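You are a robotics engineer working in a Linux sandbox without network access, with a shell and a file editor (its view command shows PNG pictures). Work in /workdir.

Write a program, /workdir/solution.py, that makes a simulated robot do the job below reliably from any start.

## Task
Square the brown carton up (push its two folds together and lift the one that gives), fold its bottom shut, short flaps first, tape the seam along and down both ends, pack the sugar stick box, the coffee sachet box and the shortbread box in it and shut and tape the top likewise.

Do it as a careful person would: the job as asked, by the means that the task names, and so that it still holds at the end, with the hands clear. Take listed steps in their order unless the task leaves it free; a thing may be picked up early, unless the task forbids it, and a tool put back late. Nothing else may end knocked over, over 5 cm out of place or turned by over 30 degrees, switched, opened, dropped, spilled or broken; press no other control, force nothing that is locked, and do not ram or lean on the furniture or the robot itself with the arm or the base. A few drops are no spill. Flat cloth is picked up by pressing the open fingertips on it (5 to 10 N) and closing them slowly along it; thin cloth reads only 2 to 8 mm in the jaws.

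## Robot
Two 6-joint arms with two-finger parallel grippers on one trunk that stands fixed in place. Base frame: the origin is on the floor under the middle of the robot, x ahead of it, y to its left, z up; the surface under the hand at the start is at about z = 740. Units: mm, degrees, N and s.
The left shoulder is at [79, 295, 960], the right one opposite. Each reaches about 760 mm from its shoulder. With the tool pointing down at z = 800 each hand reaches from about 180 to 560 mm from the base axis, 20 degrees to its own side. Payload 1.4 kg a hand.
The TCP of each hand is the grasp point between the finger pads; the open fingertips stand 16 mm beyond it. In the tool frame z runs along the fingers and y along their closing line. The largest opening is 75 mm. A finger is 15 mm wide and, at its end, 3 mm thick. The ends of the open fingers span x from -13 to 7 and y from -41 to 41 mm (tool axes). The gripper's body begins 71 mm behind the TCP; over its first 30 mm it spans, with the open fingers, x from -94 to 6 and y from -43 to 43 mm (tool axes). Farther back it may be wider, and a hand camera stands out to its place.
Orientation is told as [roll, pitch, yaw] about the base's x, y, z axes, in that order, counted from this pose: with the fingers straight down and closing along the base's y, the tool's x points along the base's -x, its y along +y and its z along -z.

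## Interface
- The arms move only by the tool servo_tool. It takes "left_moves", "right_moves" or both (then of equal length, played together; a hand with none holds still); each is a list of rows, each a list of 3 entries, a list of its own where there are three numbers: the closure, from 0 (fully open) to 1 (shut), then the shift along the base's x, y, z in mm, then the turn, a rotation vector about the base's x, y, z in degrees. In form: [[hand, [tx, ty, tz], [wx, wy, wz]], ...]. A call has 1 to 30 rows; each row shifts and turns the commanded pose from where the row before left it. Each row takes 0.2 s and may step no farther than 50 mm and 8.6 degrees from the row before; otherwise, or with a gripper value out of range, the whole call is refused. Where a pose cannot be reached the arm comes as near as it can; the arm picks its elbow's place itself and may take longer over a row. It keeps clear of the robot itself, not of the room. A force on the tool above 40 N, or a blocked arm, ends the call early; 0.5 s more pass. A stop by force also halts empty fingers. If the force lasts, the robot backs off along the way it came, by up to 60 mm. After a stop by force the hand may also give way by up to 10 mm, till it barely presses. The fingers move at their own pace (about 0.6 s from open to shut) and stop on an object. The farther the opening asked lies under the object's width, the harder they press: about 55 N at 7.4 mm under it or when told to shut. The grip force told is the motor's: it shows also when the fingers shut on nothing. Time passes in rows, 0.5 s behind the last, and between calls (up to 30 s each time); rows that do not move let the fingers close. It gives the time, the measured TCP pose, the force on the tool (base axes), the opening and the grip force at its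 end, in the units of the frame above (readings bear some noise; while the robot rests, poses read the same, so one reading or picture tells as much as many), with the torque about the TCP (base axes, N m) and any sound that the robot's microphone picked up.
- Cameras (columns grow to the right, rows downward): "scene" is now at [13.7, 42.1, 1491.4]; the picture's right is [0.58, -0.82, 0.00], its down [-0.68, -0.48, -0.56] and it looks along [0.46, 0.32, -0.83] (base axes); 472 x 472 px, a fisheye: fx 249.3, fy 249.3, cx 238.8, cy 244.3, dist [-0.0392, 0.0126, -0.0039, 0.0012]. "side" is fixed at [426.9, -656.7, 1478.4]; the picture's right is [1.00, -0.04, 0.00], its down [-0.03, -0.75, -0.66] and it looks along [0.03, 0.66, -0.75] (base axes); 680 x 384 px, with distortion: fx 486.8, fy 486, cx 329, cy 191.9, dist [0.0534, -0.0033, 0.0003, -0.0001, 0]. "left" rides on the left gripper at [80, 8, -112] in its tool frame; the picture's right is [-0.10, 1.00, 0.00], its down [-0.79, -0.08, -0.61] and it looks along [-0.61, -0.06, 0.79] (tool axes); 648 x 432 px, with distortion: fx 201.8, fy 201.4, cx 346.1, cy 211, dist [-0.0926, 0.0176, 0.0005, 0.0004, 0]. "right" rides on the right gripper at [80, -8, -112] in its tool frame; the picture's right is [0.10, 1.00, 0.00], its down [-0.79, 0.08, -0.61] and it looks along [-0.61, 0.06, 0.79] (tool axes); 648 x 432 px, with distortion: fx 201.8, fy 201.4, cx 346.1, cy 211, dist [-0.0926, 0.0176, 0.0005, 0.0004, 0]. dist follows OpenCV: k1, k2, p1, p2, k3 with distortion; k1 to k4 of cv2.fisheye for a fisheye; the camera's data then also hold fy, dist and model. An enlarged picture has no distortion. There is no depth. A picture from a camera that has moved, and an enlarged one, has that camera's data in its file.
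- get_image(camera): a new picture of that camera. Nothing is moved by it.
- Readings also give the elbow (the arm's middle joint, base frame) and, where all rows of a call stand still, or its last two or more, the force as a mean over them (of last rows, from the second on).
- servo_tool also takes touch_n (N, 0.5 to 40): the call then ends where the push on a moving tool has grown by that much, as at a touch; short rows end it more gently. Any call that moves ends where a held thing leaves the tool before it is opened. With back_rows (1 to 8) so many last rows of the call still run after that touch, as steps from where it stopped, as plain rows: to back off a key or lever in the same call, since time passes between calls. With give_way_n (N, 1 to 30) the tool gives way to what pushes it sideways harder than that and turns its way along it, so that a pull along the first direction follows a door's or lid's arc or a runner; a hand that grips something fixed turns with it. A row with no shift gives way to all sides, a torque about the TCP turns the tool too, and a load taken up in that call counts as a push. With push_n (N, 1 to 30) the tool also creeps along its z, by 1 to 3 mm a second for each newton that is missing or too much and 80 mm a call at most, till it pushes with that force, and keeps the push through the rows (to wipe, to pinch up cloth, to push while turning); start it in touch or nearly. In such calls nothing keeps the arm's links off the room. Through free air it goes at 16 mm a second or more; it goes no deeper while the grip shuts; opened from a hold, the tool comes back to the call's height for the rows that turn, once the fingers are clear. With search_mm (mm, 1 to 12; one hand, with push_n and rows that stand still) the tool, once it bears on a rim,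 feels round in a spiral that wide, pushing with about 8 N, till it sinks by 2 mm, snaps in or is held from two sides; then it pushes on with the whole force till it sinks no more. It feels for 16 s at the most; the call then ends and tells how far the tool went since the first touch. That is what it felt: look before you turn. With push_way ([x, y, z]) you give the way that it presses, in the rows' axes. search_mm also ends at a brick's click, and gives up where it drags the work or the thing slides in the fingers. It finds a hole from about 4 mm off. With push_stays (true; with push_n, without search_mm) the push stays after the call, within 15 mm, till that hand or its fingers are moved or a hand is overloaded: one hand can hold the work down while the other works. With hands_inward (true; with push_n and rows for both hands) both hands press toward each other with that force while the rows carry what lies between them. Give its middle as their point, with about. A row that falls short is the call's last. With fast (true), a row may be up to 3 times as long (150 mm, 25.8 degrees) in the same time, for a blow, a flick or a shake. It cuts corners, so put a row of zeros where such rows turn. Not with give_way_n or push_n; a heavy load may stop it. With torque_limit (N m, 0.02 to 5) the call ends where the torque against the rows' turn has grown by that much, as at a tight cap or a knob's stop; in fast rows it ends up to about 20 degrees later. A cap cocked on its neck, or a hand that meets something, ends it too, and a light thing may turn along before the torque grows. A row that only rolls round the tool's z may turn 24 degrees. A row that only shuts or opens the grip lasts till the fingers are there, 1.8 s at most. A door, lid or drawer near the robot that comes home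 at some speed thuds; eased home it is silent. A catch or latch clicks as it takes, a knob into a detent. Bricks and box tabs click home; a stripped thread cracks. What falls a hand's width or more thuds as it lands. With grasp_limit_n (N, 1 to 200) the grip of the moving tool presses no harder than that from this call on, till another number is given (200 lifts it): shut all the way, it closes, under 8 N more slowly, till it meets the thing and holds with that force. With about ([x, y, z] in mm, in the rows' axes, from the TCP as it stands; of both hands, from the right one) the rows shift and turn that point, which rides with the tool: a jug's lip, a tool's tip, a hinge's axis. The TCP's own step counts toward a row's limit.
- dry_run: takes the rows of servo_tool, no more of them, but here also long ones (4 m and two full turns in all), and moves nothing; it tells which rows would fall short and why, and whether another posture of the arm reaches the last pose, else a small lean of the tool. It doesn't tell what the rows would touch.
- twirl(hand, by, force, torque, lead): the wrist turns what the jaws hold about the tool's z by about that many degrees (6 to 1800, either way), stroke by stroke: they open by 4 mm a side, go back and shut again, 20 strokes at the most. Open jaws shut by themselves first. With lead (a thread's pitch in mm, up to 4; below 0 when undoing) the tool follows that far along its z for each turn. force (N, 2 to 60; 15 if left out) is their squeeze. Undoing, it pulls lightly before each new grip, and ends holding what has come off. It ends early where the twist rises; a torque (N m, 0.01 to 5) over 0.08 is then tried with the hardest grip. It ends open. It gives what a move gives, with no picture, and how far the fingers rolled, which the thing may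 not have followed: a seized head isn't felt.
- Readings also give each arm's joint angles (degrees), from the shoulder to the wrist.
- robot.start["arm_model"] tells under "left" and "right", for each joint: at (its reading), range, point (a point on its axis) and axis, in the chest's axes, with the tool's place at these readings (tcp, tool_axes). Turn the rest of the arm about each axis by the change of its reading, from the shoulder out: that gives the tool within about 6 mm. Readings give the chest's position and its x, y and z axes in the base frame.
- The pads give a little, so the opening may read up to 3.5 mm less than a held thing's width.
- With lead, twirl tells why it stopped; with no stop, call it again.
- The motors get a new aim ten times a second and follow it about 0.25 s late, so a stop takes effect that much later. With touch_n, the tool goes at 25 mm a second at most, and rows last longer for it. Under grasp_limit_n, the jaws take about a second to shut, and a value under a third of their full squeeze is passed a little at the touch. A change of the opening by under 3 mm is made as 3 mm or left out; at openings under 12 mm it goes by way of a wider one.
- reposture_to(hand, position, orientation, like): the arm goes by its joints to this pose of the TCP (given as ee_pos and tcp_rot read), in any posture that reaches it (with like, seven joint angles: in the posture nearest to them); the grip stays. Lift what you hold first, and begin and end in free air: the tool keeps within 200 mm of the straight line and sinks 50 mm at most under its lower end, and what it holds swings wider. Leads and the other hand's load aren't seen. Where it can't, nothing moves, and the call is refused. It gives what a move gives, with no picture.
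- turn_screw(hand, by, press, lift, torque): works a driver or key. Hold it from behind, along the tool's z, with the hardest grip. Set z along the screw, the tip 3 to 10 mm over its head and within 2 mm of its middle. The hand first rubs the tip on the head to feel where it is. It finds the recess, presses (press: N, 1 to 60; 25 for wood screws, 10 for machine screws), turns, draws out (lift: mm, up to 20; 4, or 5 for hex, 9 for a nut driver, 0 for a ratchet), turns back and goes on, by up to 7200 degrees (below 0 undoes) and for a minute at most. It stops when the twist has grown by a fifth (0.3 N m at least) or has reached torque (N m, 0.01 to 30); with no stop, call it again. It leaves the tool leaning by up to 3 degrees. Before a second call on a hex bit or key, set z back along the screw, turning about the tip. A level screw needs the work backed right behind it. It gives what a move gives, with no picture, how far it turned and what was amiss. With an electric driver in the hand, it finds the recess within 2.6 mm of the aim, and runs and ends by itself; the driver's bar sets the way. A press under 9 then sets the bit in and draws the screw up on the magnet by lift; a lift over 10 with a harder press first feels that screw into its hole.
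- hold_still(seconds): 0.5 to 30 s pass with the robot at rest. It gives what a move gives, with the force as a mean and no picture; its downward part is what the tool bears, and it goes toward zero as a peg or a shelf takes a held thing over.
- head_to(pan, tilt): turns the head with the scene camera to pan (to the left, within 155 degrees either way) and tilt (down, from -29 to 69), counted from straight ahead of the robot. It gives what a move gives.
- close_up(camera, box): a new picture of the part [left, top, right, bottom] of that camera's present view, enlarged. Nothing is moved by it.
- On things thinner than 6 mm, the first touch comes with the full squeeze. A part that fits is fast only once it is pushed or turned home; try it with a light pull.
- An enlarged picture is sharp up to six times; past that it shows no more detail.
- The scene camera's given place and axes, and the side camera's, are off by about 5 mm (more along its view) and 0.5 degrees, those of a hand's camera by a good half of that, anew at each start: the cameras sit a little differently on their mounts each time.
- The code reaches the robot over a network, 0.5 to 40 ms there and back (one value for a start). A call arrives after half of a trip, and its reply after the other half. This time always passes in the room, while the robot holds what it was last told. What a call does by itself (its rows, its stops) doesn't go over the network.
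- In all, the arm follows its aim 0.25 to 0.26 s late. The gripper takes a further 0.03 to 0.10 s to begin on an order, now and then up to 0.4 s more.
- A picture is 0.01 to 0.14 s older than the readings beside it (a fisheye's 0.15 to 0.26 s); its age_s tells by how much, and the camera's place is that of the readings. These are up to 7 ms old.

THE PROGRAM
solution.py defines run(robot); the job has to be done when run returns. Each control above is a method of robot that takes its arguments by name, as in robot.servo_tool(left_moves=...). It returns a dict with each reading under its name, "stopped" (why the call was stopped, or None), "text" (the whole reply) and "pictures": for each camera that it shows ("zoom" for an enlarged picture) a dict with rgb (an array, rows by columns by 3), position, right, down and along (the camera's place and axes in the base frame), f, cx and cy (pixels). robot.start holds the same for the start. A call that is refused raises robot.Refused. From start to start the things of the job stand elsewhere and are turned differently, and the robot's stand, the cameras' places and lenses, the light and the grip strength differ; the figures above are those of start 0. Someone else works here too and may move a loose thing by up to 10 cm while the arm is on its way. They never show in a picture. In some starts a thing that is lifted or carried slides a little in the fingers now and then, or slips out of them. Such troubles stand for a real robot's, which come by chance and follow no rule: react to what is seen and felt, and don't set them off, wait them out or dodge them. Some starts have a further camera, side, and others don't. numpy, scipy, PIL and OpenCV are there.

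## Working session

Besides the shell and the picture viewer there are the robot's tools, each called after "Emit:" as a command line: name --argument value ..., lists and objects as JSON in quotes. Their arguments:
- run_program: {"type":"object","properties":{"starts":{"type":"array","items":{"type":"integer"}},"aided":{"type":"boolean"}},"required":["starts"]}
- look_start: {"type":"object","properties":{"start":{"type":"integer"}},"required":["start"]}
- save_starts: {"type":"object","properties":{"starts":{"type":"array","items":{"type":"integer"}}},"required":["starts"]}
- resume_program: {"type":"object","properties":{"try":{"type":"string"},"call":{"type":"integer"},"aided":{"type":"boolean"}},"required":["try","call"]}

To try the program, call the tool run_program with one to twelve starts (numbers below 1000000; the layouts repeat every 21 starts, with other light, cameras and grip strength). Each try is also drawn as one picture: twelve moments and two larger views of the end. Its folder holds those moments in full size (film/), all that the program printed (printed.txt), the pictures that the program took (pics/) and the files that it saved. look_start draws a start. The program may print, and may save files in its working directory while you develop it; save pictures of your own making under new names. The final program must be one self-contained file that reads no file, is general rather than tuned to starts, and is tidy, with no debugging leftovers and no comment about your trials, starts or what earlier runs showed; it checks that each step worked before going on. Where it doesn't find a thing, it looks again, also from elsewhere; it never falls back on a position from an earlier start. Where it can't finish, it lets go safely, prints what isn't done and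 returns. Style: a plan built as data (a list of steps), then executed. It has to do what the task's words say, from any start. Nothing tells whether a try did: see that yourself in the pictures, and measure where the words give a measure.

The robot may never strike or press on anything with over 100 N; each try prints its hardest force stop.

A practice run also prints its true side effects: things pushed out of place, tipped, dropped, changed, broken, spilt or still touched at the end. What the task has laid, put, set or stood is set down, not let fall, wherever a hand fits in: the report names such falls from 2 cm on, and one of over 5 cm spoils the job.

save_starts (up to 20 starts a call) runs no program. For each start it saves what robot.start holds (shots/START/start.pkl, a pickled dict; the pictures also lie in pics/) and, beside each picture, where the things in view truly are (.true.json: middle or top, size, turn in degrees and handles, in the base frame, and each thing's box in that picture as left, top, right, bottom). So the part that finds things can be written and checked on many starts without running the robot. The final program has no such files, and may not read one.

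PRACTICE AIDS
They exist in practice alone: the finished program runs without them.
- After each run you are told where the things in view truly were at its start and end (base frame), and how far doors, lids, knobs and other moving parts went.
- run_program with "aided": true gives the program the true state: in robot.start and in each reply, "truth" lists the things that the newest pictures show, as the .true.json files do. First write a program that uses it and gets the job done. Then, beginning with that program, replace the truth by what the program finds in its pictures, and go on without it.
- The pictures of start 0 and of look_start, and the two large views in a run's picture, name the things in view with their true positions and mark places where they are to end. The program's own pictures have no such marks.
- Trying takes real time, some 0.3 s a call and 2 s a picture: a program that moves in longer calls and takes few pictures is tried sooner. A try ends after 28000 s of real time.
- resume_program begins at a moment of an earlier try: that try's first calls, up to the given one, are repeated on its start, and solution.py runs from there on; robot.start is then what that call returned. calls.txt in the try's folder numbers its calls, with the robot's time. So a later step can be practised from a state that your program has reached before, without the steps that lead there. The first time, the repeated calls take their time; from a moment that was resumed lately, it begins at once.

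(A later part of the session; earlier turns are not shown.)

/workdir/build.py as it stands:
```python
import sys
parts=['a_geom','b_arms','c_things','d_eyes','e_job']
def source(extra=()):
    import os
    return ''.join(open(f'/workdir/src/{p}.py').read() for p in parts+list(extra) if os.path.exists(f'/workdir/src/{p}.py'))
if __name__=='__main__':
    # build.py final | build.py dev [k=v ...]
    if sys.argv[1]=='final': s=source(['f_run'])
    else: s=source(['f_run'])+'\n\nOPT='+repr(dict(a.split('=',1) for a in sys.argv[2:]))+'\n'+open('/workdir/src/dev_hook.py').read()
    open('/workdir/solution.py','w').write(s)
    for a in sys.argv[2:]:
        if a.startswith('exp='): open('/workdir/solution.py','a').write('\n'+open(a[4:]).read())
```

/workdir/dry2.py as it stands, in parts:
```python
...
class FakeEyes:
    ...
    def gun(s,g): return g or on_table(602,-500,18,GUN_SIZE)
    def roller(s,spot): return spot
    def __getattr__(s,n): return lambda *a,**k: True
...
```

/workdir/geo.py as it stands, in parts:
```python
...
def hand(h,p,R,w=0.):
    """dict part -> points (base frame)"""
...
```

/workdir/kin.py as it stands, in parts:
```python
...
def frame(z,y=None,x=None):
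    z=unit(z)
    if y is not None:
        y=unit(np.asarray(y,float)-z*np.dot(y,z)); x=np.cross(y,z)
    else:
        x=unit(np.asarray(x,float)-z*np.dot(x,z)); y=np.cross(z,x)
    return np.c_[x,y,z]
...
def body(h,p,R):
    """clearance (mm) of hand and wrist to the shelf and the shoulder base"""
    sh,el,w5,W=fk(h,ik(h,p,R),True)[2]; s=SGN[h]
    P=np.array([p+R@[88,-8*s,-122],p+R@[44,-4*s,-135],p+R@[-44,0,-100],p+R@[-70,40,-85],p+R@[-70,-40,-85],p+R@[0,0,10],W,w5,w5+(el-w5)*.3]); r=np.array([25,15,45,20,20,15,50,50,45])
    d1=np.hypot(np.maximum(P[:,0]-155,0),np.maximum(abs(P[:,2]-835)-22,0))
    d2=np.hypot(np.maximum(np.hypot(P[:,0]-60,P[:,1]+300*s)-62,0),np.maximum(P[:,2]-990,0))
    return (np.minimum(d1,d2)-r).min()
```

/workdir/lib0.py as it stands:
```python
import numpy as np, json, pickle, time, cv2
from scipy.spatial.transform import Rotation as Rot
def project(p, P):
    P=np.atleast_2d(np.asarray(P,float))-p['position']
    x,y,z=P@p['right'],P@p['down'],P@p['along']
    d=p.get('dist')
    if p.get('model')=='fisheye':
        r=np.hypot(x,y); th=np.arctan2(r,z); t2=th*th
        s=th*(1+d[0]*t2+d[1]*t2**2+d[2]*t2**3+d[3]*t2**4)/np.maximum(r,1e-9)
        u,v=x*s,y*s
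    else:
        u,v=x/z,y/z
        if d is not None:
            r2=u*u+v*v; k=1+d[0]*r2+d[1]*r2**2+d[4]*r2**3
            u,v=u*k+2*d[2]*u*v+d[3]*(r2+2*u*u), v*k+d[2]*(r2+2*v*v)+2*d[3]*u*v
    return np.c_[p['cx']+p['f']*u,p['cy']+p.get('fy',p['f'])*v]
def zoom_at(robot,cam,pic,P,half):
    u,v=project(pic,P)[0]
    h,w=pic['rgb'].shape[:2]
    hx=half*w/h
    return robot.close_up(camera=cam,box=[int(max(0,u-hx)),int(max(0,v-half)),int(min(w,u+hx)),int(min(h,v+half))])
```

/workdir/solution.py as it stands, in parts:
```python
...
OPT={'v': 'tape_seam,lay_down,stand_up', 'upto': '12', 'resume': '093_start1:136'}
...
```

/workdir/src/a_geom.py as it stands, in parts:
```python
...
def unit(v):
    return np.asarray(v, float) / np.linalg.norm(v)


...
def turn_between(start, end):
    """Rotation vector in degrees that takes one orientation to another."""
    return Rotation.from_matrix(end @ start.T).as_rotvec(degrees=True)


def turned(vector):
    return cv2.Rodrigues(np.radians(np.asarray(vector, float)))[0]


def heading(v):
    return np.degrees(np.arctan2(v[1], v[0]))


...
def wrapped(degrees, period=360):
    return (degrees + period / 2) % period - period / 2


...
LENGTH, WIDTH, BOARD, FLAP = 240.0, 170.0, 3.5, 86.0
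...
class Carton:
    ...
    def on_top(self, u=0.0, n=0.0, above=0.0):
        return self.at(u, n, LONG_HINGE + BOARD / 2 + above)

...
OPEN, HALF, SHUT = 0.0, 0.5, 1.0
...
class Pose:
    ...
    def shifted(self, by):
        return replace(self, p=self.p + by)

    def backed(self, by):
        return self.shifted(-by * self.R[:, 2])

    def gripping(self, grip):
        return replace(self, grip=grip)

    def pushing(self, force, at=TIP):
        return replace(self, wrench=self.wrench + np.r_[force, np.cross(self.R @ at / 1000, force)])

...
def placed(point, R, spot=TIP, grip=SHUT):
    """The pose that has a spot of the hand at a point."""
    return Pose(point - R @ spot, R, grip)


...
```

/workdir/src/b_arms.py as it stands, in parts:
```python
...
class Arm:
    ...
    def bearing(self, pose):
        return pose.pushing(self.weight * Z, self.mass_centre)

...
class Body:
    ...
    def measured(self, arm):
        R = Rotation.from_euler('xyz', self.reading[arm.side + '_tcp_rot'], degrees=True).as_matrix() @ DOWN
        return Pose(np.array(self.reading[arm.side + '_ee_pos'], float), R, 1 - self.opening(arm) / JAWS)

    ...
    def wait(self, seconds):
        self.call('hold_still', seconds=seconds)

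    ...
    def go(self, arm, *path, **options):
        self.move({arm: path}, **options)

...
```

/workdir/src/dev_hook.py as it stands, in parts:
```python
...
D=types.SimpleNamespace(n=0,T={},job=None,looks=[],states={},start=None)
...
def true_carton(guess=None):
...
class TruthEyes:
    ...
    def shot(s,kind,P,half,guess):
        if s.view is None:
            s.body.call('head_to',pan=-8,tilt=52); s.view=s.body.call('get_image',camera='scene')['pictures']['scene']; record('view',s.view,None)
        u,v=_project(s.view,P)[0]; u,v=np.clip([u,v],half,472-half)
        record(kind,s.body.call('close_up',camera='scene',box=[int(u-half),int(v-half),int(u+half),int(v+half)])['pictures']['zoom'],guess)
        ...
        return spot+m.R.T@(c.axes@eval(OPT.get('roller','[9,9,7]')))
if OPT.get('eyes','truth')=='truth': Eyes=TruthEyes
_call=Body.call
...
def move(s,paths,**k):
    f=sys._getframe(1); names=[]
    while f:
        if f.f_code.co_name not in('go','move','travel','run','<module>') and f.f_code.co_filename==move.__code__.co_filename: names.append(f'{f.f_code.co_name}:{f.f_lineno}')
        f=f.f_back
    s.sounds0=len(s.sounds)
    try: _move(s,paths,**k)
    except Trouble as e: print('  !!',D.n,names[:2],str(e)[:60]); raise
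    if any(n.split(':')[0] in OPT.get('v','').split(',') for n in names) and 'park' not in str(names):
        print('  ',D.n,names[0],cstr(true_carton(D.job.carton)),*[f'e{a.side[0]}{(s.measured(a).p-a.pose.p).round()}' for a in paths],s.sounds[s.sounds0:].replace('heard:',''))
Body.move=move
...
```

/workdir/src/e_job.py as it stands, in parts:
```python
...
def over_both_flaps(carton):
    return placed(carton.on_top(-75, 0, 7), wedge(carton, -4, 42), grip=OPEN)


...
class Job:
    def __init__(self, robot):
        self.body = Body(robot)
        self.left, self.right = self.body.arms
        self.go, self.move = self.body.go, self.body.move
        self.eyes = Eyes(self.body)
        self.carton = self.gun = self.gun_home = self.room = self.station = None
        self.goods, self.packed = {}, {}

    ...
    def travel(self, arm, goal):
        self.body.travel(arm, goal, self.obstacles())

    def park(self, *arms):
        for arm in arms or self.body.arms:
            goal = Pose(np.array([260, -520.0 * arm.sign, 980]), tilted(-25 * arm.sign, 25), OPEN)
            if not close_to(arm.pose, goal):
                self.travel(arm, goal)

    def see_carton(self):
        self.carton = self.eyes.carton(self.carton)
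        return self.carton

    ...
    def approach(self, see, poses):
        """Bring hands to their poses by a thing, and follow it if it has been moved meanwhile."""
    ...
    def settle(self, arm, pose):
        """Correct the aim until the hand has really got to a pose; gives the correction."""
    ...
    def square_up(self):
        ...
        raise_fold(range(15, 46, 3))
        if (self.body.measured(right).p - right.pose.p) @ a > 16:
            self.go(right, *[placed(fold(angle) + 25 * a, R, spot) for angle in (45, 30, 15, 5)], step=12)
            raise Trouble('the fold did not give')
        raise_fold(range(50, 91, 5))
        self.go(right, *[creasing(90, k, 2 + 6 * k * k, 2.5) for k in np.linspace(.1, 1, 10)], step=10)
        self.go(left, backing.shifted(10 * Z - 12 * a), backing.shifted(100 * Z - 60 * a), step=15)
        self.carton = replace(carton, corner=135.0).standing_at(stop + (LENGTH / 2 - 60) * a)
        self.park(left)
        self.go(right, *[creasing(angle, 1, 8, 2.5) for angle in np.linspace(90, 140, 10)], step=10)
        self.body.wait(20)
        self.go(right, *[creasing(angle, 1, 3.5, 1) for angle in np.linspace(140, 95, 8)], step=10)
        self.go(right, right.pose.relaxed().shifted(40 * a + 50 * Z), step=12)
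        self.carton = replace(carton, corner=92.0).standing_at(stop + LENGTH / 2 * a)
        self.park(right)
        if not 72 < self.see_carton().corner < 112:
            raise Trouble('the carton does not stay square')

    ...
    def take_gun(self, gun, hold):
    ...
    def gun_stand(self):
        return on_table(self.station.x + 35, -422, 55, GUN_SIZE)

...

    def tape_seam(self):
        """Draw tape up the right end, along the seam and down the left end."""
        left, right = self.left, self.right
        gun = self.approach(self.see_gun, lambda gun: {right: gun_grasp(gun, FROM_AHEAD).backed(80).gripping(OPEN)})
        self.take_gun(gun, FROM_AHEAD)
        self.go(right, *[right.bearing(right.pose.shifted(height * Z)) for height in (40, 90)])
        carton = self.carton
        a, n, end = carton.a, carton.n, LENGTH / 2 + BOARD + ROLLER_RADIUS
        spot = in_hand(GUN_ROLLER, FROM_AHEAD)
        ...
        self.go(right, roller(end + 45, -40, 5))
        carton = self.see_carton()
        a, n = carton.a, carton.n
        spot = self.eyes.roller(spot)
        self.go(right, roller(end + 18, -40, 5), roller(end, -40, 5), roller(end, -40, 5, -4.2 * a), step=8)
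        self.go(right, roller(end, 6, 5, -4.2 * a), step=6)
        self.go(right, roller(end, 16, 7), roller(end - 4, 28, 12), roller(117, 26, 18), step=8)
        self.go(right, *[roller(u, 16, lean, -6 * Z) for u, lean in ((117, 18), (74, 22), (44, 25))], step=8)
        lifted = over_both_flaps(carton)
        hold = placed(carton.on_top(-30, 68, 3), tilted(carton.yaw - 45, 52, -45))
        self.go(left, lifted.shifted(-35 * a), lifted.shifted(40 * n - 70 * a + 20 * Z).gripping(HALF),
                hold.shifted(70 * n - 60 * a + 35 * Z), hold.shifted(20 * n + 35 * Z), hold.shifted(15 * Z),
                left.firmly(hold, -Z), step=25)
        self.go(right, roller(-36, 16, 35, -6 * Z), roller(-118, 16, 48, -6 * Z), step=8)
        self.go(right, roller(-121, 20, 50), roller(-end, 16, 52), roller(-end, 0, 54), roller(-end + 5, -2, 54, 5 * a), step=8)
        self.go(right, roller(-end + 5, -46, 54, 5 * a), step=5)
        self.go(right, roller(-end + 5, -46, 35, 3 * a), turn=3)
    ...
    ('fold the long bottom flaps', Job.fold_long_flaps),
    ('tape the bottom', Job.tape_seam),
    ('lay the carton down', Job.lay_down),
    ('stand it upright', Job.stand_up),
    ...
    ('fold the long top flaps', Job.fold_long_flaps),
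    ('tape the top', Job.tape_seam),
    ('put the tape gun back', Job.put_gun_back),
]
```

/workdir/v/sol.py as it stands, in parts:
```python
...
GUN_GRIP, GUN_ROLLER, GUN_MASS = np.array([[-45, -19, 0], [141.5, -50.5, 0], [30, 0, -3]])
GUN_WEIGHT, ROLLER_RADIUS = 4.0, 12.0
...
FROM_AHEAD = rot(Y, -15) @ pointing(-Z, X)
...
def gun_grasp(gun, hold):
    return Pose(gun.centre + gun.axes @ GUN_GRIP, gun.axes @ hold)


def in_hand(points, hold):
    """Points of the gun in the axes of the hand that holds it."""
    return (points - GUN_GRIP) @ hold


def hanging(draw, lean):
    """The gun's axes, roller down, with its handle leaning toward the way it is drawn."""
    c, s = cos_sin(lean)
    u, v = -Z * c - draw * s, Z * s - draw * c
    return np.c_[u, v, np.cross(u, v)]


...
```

View /workdir/v/a.png

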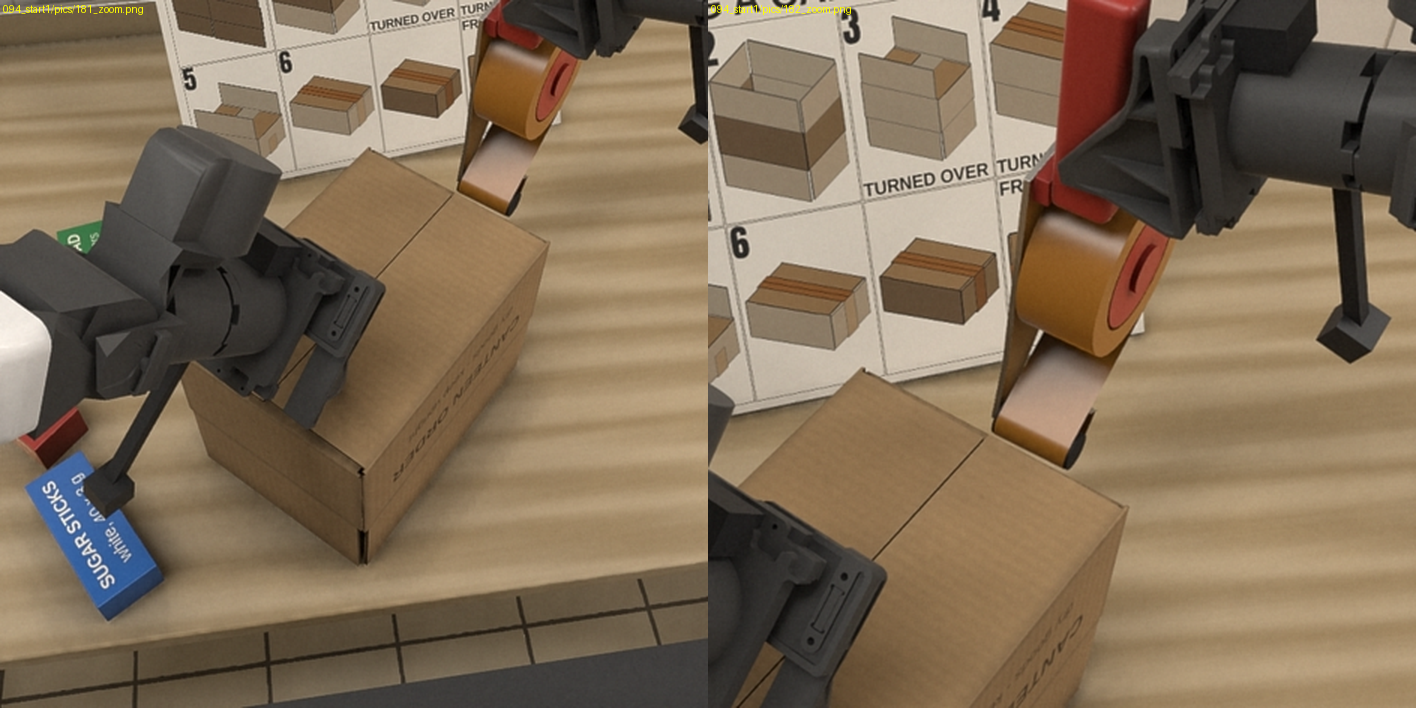

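```bash
cd /workdir
python3 - <<'EOF'
p='src/e_job.py'; s=open(p).read()
i=s.index("    def tape_seam(self):"); j=s.index("        lifted = over_both_flaps(carton)")
s=s[:i]+'''    def roller(self, u, above, lean, force=0 * Z, across=0.0):
        """The right hand's pose that has the gun's roller at a place by the carton's top."""
        spot, hold = self.gun_in_hand
        pose = placed(self.carton.on_top(u, across, above), hanging(-self.carton.a, lean) @ hold, spot)
        return self.right.bearing(pose).pushing(force, spot)

    def lift_gun(self):
        """Take the gun, and find how it sits in the fingers by setting its roller on the top, off the seam."""
        right = self.right
        gun = self.approach(self.see_gun, lambda gun: {right: gun_grasp(gun, FROM_AHEAD).backed(80).gripping(OPEN)})
        self.take_gun(gun, FROM_AHEAD)
        self.go(right, *[right.bearing(right.pose.shifted(height * Z)) for height in (40, 90)])
        self.gun_in_hand = in_hand(GUN_ROLLER, FROM_AHEAD), FROM_AHEAD
        self.travel(right, self.roller(85, 50, 12, across=-48))
        self.go(right, self.roller(85, 25, 12, across=-48), self.roller(85, 2, 12, -2 * Z, -48), step=7)
        self.body.wait(1)
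        hand, (spot, hold) = self.body.measured(right), self.gun_in_hand
        point, axes = self.eyes.roller(hand.p + hand.R @ spot, hand.R @ hold.T, self.see_carton())
        self.gun_in_hand = hand.R.T @ (point - hand.p), axes.T @ hand.R
        self.go(right, self.roller(90, 35, 12, across=-40), self.roller(175, 35, 8), self.roller(170, -40, 5))

    def tape_seam(self):
        """Draw tape up the right end, along the seam and down the left end."""
        left, right, carton, roller = self.left, self.right, self.carton, self.roller
        a, n, end = carton.a, carton.n, LENGTH / 2 + BOARD + ROLLER_RADIUS
        shift = self.settle(right, roller(end + 18, -40, 5))
        self.gun_in_hand = self.gun_in_hand[0] - right.pose.R.T @ shift, self.gun_in_hand[1]
        self.go(right, roller(end, -40, 5), roller(end, -40, 5, -4.2 * a), step=8)
        self.go(right, roller(end, 6, 5, -4.2 * a), step=6)
        self.go(right, roller(end, 16, 7), roller(end - 4, 28, 12), roller(117, 26, 18), step=8)
        self.go(right, *[roller(u, 16, lean, -6 * Z) for u, lean in ((117, 18), (74, 22), (44, 25))], step=8)
'''+s[j:]
s=s.replace("""        self.park(left)
        stand = self.gun_stand()
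""","""        self.park(left)

    def rest_gun(self):
        right, stand = self.right, self.gun_stand()
""")
s=s.replace("""    ('tape the bottom', Job.tape_seam),
""","""    ('take the tape gun', Job.lift_gun),
    ('tape the bottom', Job.tape_seam),
    ('lay the tape gun aside', Job.rest_gun),
""").replace("""    ('tape the top', Job.tape_seam),
""","""    ('take the tape gun again', Job.lift_gun),
    ('tape the top', Job.tape_seam),
    ('lay the tape gun down', Job.rest_gun),
""")
s=s.replace("self.carton = self.gun = self.gun_home = self.room = self.station = None","self.carton = self.gun = self.gun_home = self.gun_in_hand = self.room = self.station = None")
open(p,'w').write(s)
p='src/dev_hook.py'; s=open(p).read()
i=s.index("    def roller(s,spot):"); j=s.index("if OPT.get('eyes'")
s=s[:i]+'''    def roller(s,point,axes,carton):
        s.shot('roller',point+60*Z,55,[point,axes]); P,G=true_gun(axes)
        print('    roller true-read (u,n,z)',(P-point)@carton.axes,'turn',turn_between(axes,G)@carton.axes,'true',(P-carton.on_top())@carton.axes)
        return P,G
def true_gun(axes):
    t=D.T['red tape gun']; c=np.array(t['centre'],float); d=unit(c-np.array(t['handles'][0]))
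    from scipy.optimize import least_squares
    def res(w):
        G=turned(w)@axes; v=G[:,1] if abs(G[2,1])<abs(G[2,0]) else G[:,0]
        return np.r_[(G@unit([94,18,0])-d)*57,np.degrees(np.arccos(G[2,2]))-t['tilt'],wrapped(heading(v)-t['yaw'],180),w*.05]
    G=turned(least_squares(res,np.zeros(3)).x)@axes; return c+G@GUN_ROLLER,G
def roller_str(job):
    b=job.body; m=b.measured(b.right); spot,hold=job.gun_in_hand; c=true_carton(job.carton); out=f" rol{((m.p+m.R@spot-c.on_top())@c.axes).round()}"
    if 'look' in OPT:
        job.eyes.shot('tape',m.p+m.R@spot,70,None); P,G=true_gun(m.R@hold.T); out+=f" true{((P-c.on_top())@c.axes).round()} turn{(turn_between(m.R@hold.T,G)@c.axes).round()}"
    return out
'''+s[j:]
s=s.replace("""s.sounds[s.sounds0:].replace('heard:',''))""","""s.sounds[s.sounds0:].replace('heard:',''),roller_str(D.job) if 'tape_seam' in str(names) and s.right in paths else '')""")
open(p,'w').write(s)
p='dry2.py'; s=open(p).read()
s=s.replace("def roller(s,spot): return spot","def roller(s,p,a,c): return p,a")
open(p,'w').write(s)
EOF
python3 dry2.py 13 1 | grep -v " t=" | grep -v "square_up\|slide_carton\|fold_"; python3 build.py dev v=tape_seam,lift_gun upto=12 look=1 resume=093_start1:136
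```

```text
    carry coffee sachet box [462. 197.] -> [460. 250.] 45
```

Emit:
resume_program --try "093_start1" --call 136 --aided true

```text
start 1: the program ran to its end; ended at 424 s after 45 calls; force stops 0; side effects: order coffee broken; picture: runs/095_start1/film.png
truly, at the start (base frame, mm): brown carton middle [471.0, -60.0, 742.0], turned -88.0 degrees; sugar stick box middle [330.0, 179.0, 758.0], turned 31.0 degrees; brown carton inside top [427.0, -62.0, 828.0], turned -88.0 degrees; coffee sachet box middle [462.0, 197.0, 760.0], turned -97.0 degrees; shortbread box middle [582.0, 190.0, 757.0], turned 12.0 degrees; brown carton left bottom flap middle [380.0, -29.0, 749.0], turned to 0.0 degrees (shut 90.0, open 0.0); brown carton front bottom flap middle [377.0, -64.0, 742.0], turned to 0.0 degrees (shut 90.0, open 0.0); brown carton back bottom flap middle [384.0, -234.0, 752.0], turned to 0.0 degrees (shut 90.0, open 0.0); brown carton left wall middle [470.0, -25.0, 749.0], turned to 2.0 degrees (shut 90.0, open 0.0); brown carton right bottom flap middle [390.0, -269.0, 745.0], turned to -0.0 degrees (shut 90.0, open 0.0); brown carton back wall middle [478.0, -230.0, 752.0], turned to 178.0 degrees (shut 90.0, open 0.0); brown carton left top flap middle [559.0, -21.0, 749.0], turned to 0.0 degrees (shut 90.0, open 0.0); brown carton right wall middle [480.0, -265.0, 745.0], turned to 2.0 degrees (shut 90.0, open 0.0); brown carton front top flap middle [565.0, -56.0, 742.0], turned to 0.0 degrees (shut 90.0, open 0.0); brown carton back top flap middle [572.0, -226.0, 752.0], turned to 0.0 degrees (shut 90.0, open 0.0); brown carton right top flap middle [570.0, -261.0, 745.0], turned to -0.0 degrees (shut 90.0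, open 0.0)
truly, at the end (base frame, mm): brown carton middle [363.0, -119.0, 876.0], turned -44.0 degrees; sugar stick box middle [330.0, 179.0, 758.0], turned 31.0 degrees; brown carton inside top [423.0, -57.0, 921.0], turned -44.0 degrees; coffee sachet box middle [457.0, 250.0, 760.0], turned -135.0 degrees; shortbread box middle [582.0, 190.0, 757.0], turned 12.0 degrees; red tape gun middle [455.0, -423.0, 769.0], turned 58.0 degrees
truly, parts that move: brown carton left bottom flap turns from 90 (shut) to 0 (open) degrees: 0 at the start, 0 to 93.8 on the way, 93.7 at the end; brown carton front bottom flap turns from 90 (shut) to 0 (open) degrees: 0 at the start, 0 to 90.3 on the way, 90.3 at the end; brown carton back bottom flap turns from 90 (shut) to 0 (open) degrees: 0 at the start, 0 to 90.3 on the way, 90.2 at the end; brown carton left wall turns from 90 (shut) to 0 (open) degrees: 2 at the start, 2 to 90.8 on the way, 90.7 at the end; brown carton right bottom flap turns from 90 (shut) to 0 (open) degrees: -0 at the start, -0 to 90 on the way, 90 at the end; brown carton back wall turns from 90 (shut) to 0 (open) degrees: 178 at the start, 89.2 to 178 on the way, 89.3 at the end; brown carton left top flap turns from 90 (shut) to 0 (open) degrees: 0 at the start, 0 to 0.5 on the way, 0.4 at the end; brown carton right wall turns from 90 (shut) to 0 (open) degrees: 2 at the start, 2 to 90.8 on the way, 90.7 at the end
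138 approach:631 (422,-58) yaw -45 l94 r90 f89 b90 er[0. 0. 1.]  
   140 take_gun:995 (422,-58) yaw -45 l94 r90 f89 b90 er[-1. -2.  2.]  
   141 take_gun:996 (422,-58) yaw -45 l94 r90 f89 b90 er[-1. -1.  3.]  
   142 lift_gun:1086 (422,-58) yaw -45 l94 r90 f89 b90 er[-1. -1. -4.]  
   145 lift_gun:1088 (422,-58) yaw -45 l94 r90 f89 b90 er[-7.  1. -6.]  
   146 lift_gun:1089 (423,-58) yaw -45 l94 r90 f90 b90 er[1. 1. 8.]  
    roller true-read (u,n,z) [4.5 6.7 1.9] turn [ 1.  -2.9 18.7] true [ 85.4 -37.1  12.5]
   150 lift_gun:1094 (423,-58) yaw -45 l94 r90 f89 b90 er[-5.  1. -4.]  
9 #150 t=361 take the tape gun: (423,-58) yaw -45 l94 r90 f89 b90  
   151 settle:642 (423,-58) yaw -45 l94 r90 f89 b90 er[ -3.  -2. -10.]   rol[148. -10. -49.] true[164.  22. -55.] turn[  3.  -2. -40.]
   153 settle:642 (423,-58) yaw -45 l94 r90 f89 b90 er[ -4.  -0. -11.]   rol[148.  -6. -41.] true[162.  20. -45.] turn[  2.  -2. -36.]
   155 tape_seam:1102 (423,-58) yaw -45 l94 r90 f89 b90 er[-4.  1. -8.]  rip  rol[128.  -6. -48.] true[143.  15. -42.] turn[  1.  -2. -30.]
   157 tape_seam:1103 (423,-58) yaw -45 l94 r90 f89 b90 er[-6.  5. -6.]   rol[120.  -3.   1.] true[135.  20.   7.] turn[  1.  -1. -30.]
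   159 tape_seam:1104 (423,-58) yaw -45 l94 r90 f89 b90 er[ -3.  -1. -11.]   rol[112. -11.  15.] true[115.   0.  21.] turn[  3.  -1. -12.]
   161 tape_seam:1105 (423,-58) yaw -45 l94 r90 f90 b90 er[ -0.  -2. -13.]  rip, rip, rip  rol[44. -9.  3.] true[49.  2. 11.] turn[ 4. -2. -8.]
   163 tape_seam:1108 (420,-56) yaw -44 l94 r90 f90 b90 el[-3.  6. -3.]  
   165 tape_seam:1111 (420,-56) yaw -44 l94 r90 f90 b90 er[  1.  -0. -13.]  rip, rip, rip, rip  rol[-115.   -0.    2.] true[-111.   21.   13.] turn[ 12.  -3. -11.]
   167 tape_seam:1112 (420,-56) yaw -44 l94 r90 f90 b90 er[ 12. -18.  -4.]   rol[-94. -24.   8.] true[-93.  -1.  20.] turn[14. -4. -8.]
   169 tape_seam:1113 (420,-56) yaw -44 l94 r90 f90 b90 er[ 12. -18.  15.]   rol[-83. -26.  -3.] true[-82.  -4.  13.] turn[14. -5. -7.]
   171 tape_seam:1114 (420,-56) yaw -44 l94 r90 f90 b90 er[ 11. -25.  31.]  rip  rol[-75. -21.   1.] true[-70.  -4.  12.] turn[ 10.  -3. -11.]
   173 tape_seam:1115 (419,-56) yaw -44 l94 r90 f90 b90 er[ 15. -28.  38.]  rip  rol[-113.  -15.    1.] true[-106.   -1.   12.] turn[ 3. -2. -1.]
   175 tape_seam:1116 (418,-56) yaw -44 l94 r90 f90 b90 el[-0. -0.  0.]  
10 #176 t=404 tape the bottom: (418,-54) yaw -44 l94 r90 f90 b90  
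11 #181 t=424 lay the tape gun aside: (423,-56) yaw -45 l94 r90 f90 b90
```

```bash
cd /workdir && python3 - <<'EOF'
p='src/dev_hook.py'; s=open(p).read()
s=s.replace("wrapped(heading(v)-t['yaw'],180),w*.05]","w*[.05,.05,.5]]")
open(p,'w').write(s)
EOF
python3 build.py dev v=tape_seam,lay_down,stand_up upto=14 look=1 resume=093_start1:136
```

```text
(no output)
```

Emit:
resume_program --try "093_start1" --call 136 --aided true

```text
start 1: the program ran to its end; ended at 475 s after 62 calls; force stops 0; side effects: order coffee broken; picture: runs/096_start1/film.png
truly, at the start (base frame, mm): brown carton middle [471.0, -60.0, 742.0], turned -88.0 degrees; sugar stick box middle [330.0, 179.0, 758.0], turned 31.0 degrees; brown carton inside top [427.0, -62.0, 828.0], turned -88.0 degrees; coffee sachet box middle [462.0, 197.0, 760.0], turned -97.0 degrees; shortbread box middle [582.0, 190.0, 757.0], turned 12.0 degrees; brown carton left bottom flap middle [380.0, -29.0, 749.0], turned to 0.0 degrees (shut 90.0, open 0.0); brown carton front bottom flap middle [377.0, -64.0, 742.0], turned to 0.0 degrees (shut 90.0, open 0.0); brown carton back bottom flap middle [384.0, -234.0, 752.0], turned to 0.0 degrees (shut 90.0, open 0.0); brown carton left wall middle [470.0, -25.0, 749.0], turned to 2.0 degrees (shut 90.0, open 0.0); brown carton right bottom flap middle [390.0, -269.0, 745.0], turned to -0.0 degrees (shut 90.0, open 0.0); brown carton back wall middle [478.0, -230.0, 752.0], turned to 178.0 degrees (shut 90.0, open 0.0); brown carton left top flap middle [559.0, -21.0, 749.0], turned to 0.0 degrees (shut 90.0, open 0.0); brown carton right wall middle [480.0, -265.0, 745.0], turned to 2.0 degrees (shut 90.0, open 0.0); brown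 carton front top flap middle [565.0, -56.0, 742.0], turned to 0.0 degrees (shut 90.0, open 0.0); brown carton back top flap middle [572.0, -226.0, 752.0], turned to 0.0 degrees (shut 90.0, open 0.0); brown carton right top flap middle [570.0, -261.0, 745.0], turned to -0.0 degrees (shut 90.0, open 0.0)
truly, at the end (base frame, mm): brown carton middle [577.0, 104.0, 828.0], turned -43.0 degrees; sugar stick box middle [330.0, 179.0, 758.0], turned 31.0 degrees; brown carton inside top [526.0, 49.0, 766.0], turned -43.0 degrees; coffee sachet box middle [457.0, 250.0, 760.0], turned -135.0 degrees; shortbread box middle [582.0, 191.0, 757.0], turned 11.0 degrees; brown carton back top flap middle [446.0, -33.0, 882.0], turned to 0.6 degrees (shut 90.0, open 0.0); brown carton left top flap middle [416.0, 111.0, 897.0], turned to 0.4 degrees (shut 90.0, open 0.0); brown carton front top flap middle [563.0, 90.0, 920.0], turned to -1.1 degrees (shut 90.0, open 0.0); brown carton back wall middle [460.0, -19.0, 791.0], turned to 89.3 degrees (shut 90.0, open 0.0); brown carton right top flap middle [594.0, -54.0, 897.0], turned to 0.0 degrees (shut 90.0, open 0.0); brown carton left wall middle [429.0, 125.0, 810.0], turned to 90.7 degrees (shut 90.0, open 0.0); brown carton back bottom flap middle [496.0, 20.0, 751.0], turned to 90.0 degrees (shut 90.0, open 0.0); brown carton left bottom flap middle [467.0, 103.0, 764.0], turned to 89.7 degrees (shut 90.0, open 0.0); brown carton right wall middle [607.0, -40.0, 809.0], turned to 90.7 degrees (shut 90.0, open 0.0); brown carton front bottom flap middle [555.0, 81.0, 769.0], turned to 89.7 degrees (shut 90.0, open 0.0); brown carton right bottom flap middle [583.0, -3.0, 764.0], turned to 89.7 degrees (shut 90.0, open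 0.0)
truly, parts that move: brown carton left bottom flap turns from 90 (shut) to 0 (open) degrees: 0 at the start, 0 to 93.8 on the way, 89.7 at the end; brown carton front bottom flap turns from 90 (shut) to 0 (open) degrees: 0 at the start, 0 to 89.7 on the way, 89.7 at the end; brown carton back bottom flap turns from 90 (shut) to 0 (open) degrees: 0 at the start, 0 to 90.3 on the way, 90 at the end; brown carton left wall turns from 90 (shut) to 0 (open) degrees: 2 at the start, 2 to 90.8 on the way, 90.7 at the end; brown carton right bottom flap turns from 90 (shut) to 0 (open) degrees: -0 at the start, -0 to 90 on the way, 89.7 at the end; brown carton back wall turns from 90 (shut) to 0 (open) degrees: 178 at the start, 89.2 to 178 on the way, 89.3 at the end; brown carton left top flap turns from 90 (shut) to 0 (open) degrees: 0 at the start, 0 to 0.5 on the way, 0.4 at the end; brown carton right wall turns from 90 (shut) to 0 (open) degrees: 2 at the start, 2 to 90.8 on the way, 90.7 at the end
  -9. -49.] true[149. -10. -52.] turn[0. 0. 0.]
   153 settle:642 (423,-58) yaw -45 l94 r90 f89 b90 er[-4.  0. -9.]   rol[150.  -6. -39.] true[152.  -9. -40.] turn[0. 0. 0.]
   155 tape_seam:1102 (423,-58) yaw -45 l94 r90 f89 b90 er[-3.  1. -7.]  rip  rol[127.  -5. -46.] true[134.  -6. -38.] turn[ 0. -0.  0.]
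   157 tape_seam:1103 (423,-58) yaw -45 l94 r90 f89 b90 er[-20.  18.  -5.]  rip  rol[83. -9.  5.] true[87. -9. 12.] turn[ 0.  0. -0.]
   159 tape_seam:1104 (423,-58) yaw -45 l94 r90 f89 b90 er[-3. -1. -9.]   rol[110. -10.  17.] true[111. -11.  23.] turn[-1.  0.  1.]
   161 tape_seam:1105 (423,-58) yaw -45 l94 r90 f90 b90 er[  1.  -3. -13.]  rip, rip  rol[ 46. -10.   2.] true[49. -7. 11.] turn[-0. -0.  1.]
   163 tape_seam:1108 (420,-57) yaw -44 l94 r90 f90 b90 el[-2.  7. -3.]  
   165 tape_seam:1111 (420,-58) yaw -44 l94 r90 f90 b90 er[ -2.  -2. -11.]  rip, rip, rip, rip  rol[-116.   -5.    5.] true[-117.   -2.   11.] turn[-2. -1.  2.]
   167 tape_seam:1112 (420,-58) yaw -44 l94 r90 f90 b90 er[ 14. -21.  -5.]  snap  rol[-86. -21.  13.] true[-93. -14.  16.] turn[-2. -0.  2.]
   169 tape_seam:1113 (420,-58) yaw -44 l94 r90 f90 b90 er[ 17. -23.  22.]  rip  rol[-76. -19.   4.] true[-81. -10.  11.] turn[-2. -1.  2.]
   171 tape_seam:1114 (420,-58) yaw -44 l94 r90 f90 b90 er[ 20. -25.  31.]  rip  rol[-66.  -6.   2.] true[-67.  -3.  11.] turn[-2. -1.  2.]
   173 tape_seam:1115 (420,-58) yaw -44 l94 r90 f90 b90 er[ 18. -21.  39.]  rip  rol[-117.    3.    3.] true[-114.    5.   12.] turn[-2. -1.  2.]
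   175 tape_seam:1116 (420,-57) yaw -44 l94 r90 f90 b90 el[-1. -0. -0.]  
10 #176 t=405 tape the bottom: (422,-57) yaw -44 l94 r90 f90 b90  
11 #181 t=425 lay the tape gun aside: (422,-57) yaw -44 l94 r90 f90 b90  
   183 approach:631 (422,-57) yaw -44 l94 r90 f90 b90 el[2. 0. 4.]  
   184 approach:631 (422,-57) yaw -44 l94 r90 f90 b90 er[-1.  1.  1.]  
   186 together:636 (422,-58) yaw -44 l94 r90 f90 b90 el[ 3. -2.  9.] er[-1.  4. -1.]  
   188 together:636 (436,-41) yaw -45 tip -90 l92 r90 f90 b90 el[2. 0. 6.] er[-3.  7.  6.]  
   189 together:636 (436,-42) yaw -45 tip -90 l92 r90 f90 b90 el[ 2. -3.  3.] er[1. 2. 2.]  
12 #192 t=457 lay the carton down: (436,-42) yaw -45 tip 90   
   195 approach:631 (436,-42) yaw -45 tip 90  el[-1. -4.  6.]  
   197 stand_up:970 (472,-4) yaw -45 tip 59  el[ 2. -2.  0.]  
   198 shut_on_flap:655 (518,42) yaw -43 tip 13  el[ 1. -1.  5.]  
FAILED stand it upright: the left hand has not got the flap | 198 (518,42) yaw -43 tip 13
```

```bash
cd /workdir && wc -l src/* && cat src/a_geom.py
```

```text
  253 src/a_geom.py
  229 src/b_arms.py
   33 src/c_things.py
  128 src/dev_hook.py
  659 src/e_job.py
   10 src/f_run.py
 1312 total
"""Square a flat carton up, tape its bottom, pack three boxes in it and tape its top."""
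import re
from dataclasses import dataclass, field, replace
from functools import partial

import cv2
import numpy as np
from scipy.spatial.transform import Rotation

X, Y, Z = np.eye(3)
TABLE = 740.0


class Trouble(Exception):
    """A step did not go as planned."""


class Slipped(Trouble):
    """A held thing left the fingers."""


# ---------------------------------------------------------------- geometry

def cos_sin(degrees):
    return np.cos(np.radians(degrees)), np.sin(np.radians(degrees))


def unit(v):
    return np.asarray(v, float) / np.linalg.norm(v)


def rot(axis, degrees):
    return cv2.Rodrigues(unit(axis) * np.radians(degrees))[0]


def turn_between(start, end):
    """Rotation vector in degrees that takes one orientation to another."""
    return Rotation.from_matrix(end @ start.T).as_rotvec(degrees=True)


def turned(vector):
    return cv2.Rodrigues(np.radians(np.asarray(vector, float)))[0]


def heading(v):
    return np.degrees(np.arctan2(v[1], v[0]))


def toward(degrees):
    return np.array([*cos_sin(degrees), 0.0])


def wrapped(degrees, period=360):
    return (degrees + period / 2) % period - period / 2


def lookup(x, table):
    """Interpolate the further columns of a table at x in its first column."""
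    table = np.array(table, float)
    return [np.interp(x, table[:, 0], column) for column in table.T[1:]]


@dataclass
class Box:
    centre: np.ndarray
    axes: np.ndarray
    size: np.ndarray

    def distance(self, points):
        d = abs((points - self.centre) @ self.axes) - np.asarray(self.size) / 2
        return np.linalg.norm(np.maximum(d, 0), axis=-1) + np.minimum(d.max(-1), 0)

    def points(self, count=2):
        grid = np.stack(np.meshgrid(*[np.linspace(-.5, .5, count)] * 3), -1).reshape(-1, 3)
        return self.centre + (grid * self.size) @ self.axes.T


# ---------------------------------------------------------------- the carton

LENGTH, WIDTH, BOARD, FLAP = 240.0, 170.0, 3.5, 86.0
LONG_HINGE, SHORT_HINGE = 51.0, 47.0
SIDES = ('left', 'right', 'front', 'back')


@dataclass
class Flap:
    hinge: np.ndarray
    up: np.ndarray
    inward: np.ndarray

    def along(self, angle):
        c, s = cos_sin(angle)
        return self.up * c + self.inward * s

    def outward(self, angle):
        c, s = cos_sin(angle)
        return self.up * s - self.inward * c


@dataclass
class Carton:
    """The carton as the robot faces it: a runs to the right, n from front to back, t to the end worked on."""
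    x: float
    y: float
    yaw: float
    tip: float = 0.0
    corner: float = 90.0
    floored: bool = False
    flaps: dict = field(default_factory=lambda: dict.fromkeys(SIDES, 0.0))

    @property
    def a(self):
        return toward(self.yaw)

    @property
    def axes(self):
        return rot(self.a, self.tip) @ rot(Z, self.yaw)

    @property
    def n(self):
        return self.axes[:, 1]

    @property
    def t(self):
        return self.axes[:, 2]

    @property
    def foot(self):
        """How far the carton reaches from its middle toward its other end."""
        return LONG_HINGE + (BOARD / 2 if self.floored else FLAP)

    @property
    def centre(self):
        c, s = cos_sin(self.tip)
        half = WIDTH / 2 * cos_sin(self.corner)[1] + BOARD
        return np.array([self.x, self.y, TABLE + self.foot * abs(c) + half * abs(s)])

    def standing_at(self, point):
        return replace(self, x=point[0], y=point[1])

    def between(self, other, share):
        """This carton, some share of the way to the place of another."""
        return replace(self, **{key: getattr(self, key) * (1 - share) + getattr(other, key) * share for key in ('x', 'y', 'yaw', 'tip')})

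    def at(self, u=0.0, n=0.0, t=0.0):
        return self.centre + self.axes @ [u, n, t]

    def on_top(self, u=0.0, n=0.0, above=0.0):
        return self.at(u, n, LONG_HINGE + BOARD / 2 + above)

    def flap(self, side, end=1):
        a, n, t = self.axes.T
        c, s = cos_sin(self.corner)
        across, sign = a * c + n * s, 1 if side in ('right', 'back') else -1
        if side in ('left', 'right'):
            hinge, inward = sign * LENGTH / 2 * a + end * SHORT_HINGE * t, sign * (n * c - a * s)
        else:
            hinge, inward = sign * WIDTH / 2 * across + end * LONG_HINGE * t, -sign * n
        return Flap(self.centre + hinge - inward * BOARD / 2, end * t, inward)

    def panels(self):
        boxes = []
        for side in SIDES:
            span, half = (WIDTH, SHORT_HINGE) if side in ('left', 'right') else (LENGTH, LONG_HINGE)
            top = self.flap(side)
            parts = [(top, 0, -2 * half, span), (top, self.flaps[side], FLAP, span - 6),
                     (self.flap(side, -1), 90 * self.floored, FLAP, span - 6)]
            for flap, angle, reach, breadth in parts:
                along, out = flap.along(angle), flap.outward(angle)
                boxes.append(Box(flap.hinge + along * reach / 2, np.c_[np.cross(along, out), along, out],
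                                 np.array([breadth, abs(reach), BOARD])))
        return boxes


# ---------------------------------------------------------------- the hands

DOWN = np.diag([-1.0, 1.0, -1.0])
TIP = np.array([0.0, 0.0, 16.0])
OPEN, HALF, SHUT = 0.0, 0.5, 1.0
JAWS = 75.0


@dataclass
class Pose:
    """Where a hand is to be, how far shut, and the force and torque it is to exert there."""
    p: np.ndarray
    R: np.ndarray
    grip: float = SHUT
    wrench: np.ndarray = field(default_factory=lambda: np.zeros(6))

    def shifted(self, by):
        return replace(self, p=self.p + by)

    def backed(self, by):
        return self.shifted(-by * self.R[:, 2])

    def gripping(self, grip):
        return replace(self, grip=grip)

    def pushing(self, force, at=TIP):
        return replace(self, wrench=self.wrench + np.r_[force, np.cross(self.R @ at / 1000, force)])

    def relaxed(self):
        return replace(self, wrench=np.zeros(6))


def pointing(z, x):
    z = unit(z)
    x = unit(x - z * (x @ z))
    return np.c_[x, np.cross(z, x), z]


def tilted(direction, tilt, roll=0.0):
    """Fingers tilted from straight down toward a heading, then rolled about themselves."""
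    return rot(Z, direction) @ rot(Y, -tilt) @ DOWN @ rot(Z, roll)


def placed(point, R, spot=TIP, grip=SHUT):
    """The pose that has a spot of the hand at a point."""
    return Pose(point - R @ spot, R, grip)


def finger_outline(lengths):
    share = (16 - np.array(lengths, float)) / 81
    return np.array([[x, y, 16 - 81 * k] for k in share for x in (-8 - 86 * k, 7 - k) for y in (-3 - 6 * k, 3 + 6 * k)])


FINGERS = finger_outline(np.linspace(16, -40, 29))
FINGERTIP = finger_outline([16, 10])


def touching(point, direction, R):
    """Shut fingertips just touching a surface at a point, coming along a direction."""
    pose = placed(point, R, np.array([0, 0, 13.0]))
    return pose.shifted(-direction * ((pose.p + FINGERTIP @ R.T - point) @ direction).max())


def pinching(flap, angle, offset, slant, grip=SHUT):
    """Jaws astride a flap, offset along its hinge and slanted along it (a vector as long as the angle)."""
    c, s = cos_sin(np.linalg.norm(slant))
    along, way = flap.along(angle), unit(slant)
    return Pose(flap.hinge + 62 * along + offset, pointing(way * s - along * c, -way * c - along * s), grip)


def pressing(flap, angle, radius, offset, R, force=0.0, gap=0.0, grip=SHUT):
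    """Fingers on the outside of a flap; the force is that which it would take near the flap's rim."""
    along, out = flap.along(angle), flap.outward(angle)
    pose = placed(flap.hinge + radius * along + offset, R, TIP, grip)
    outline = FINGERS + np.sign(FINGERS) * Y * JAWS * (1 - grip) / 2
    points = pose.p + outline @ R.T - flap.hinge
    heights = np.where(points @ along < FLAP, points @ out, np.inf)
    first = heights.argmin()
    return pose.shifted(out * (1 + gap - heights[first])).pushing(-out * force * 72 / (points[first] @ along), outline[first])
```

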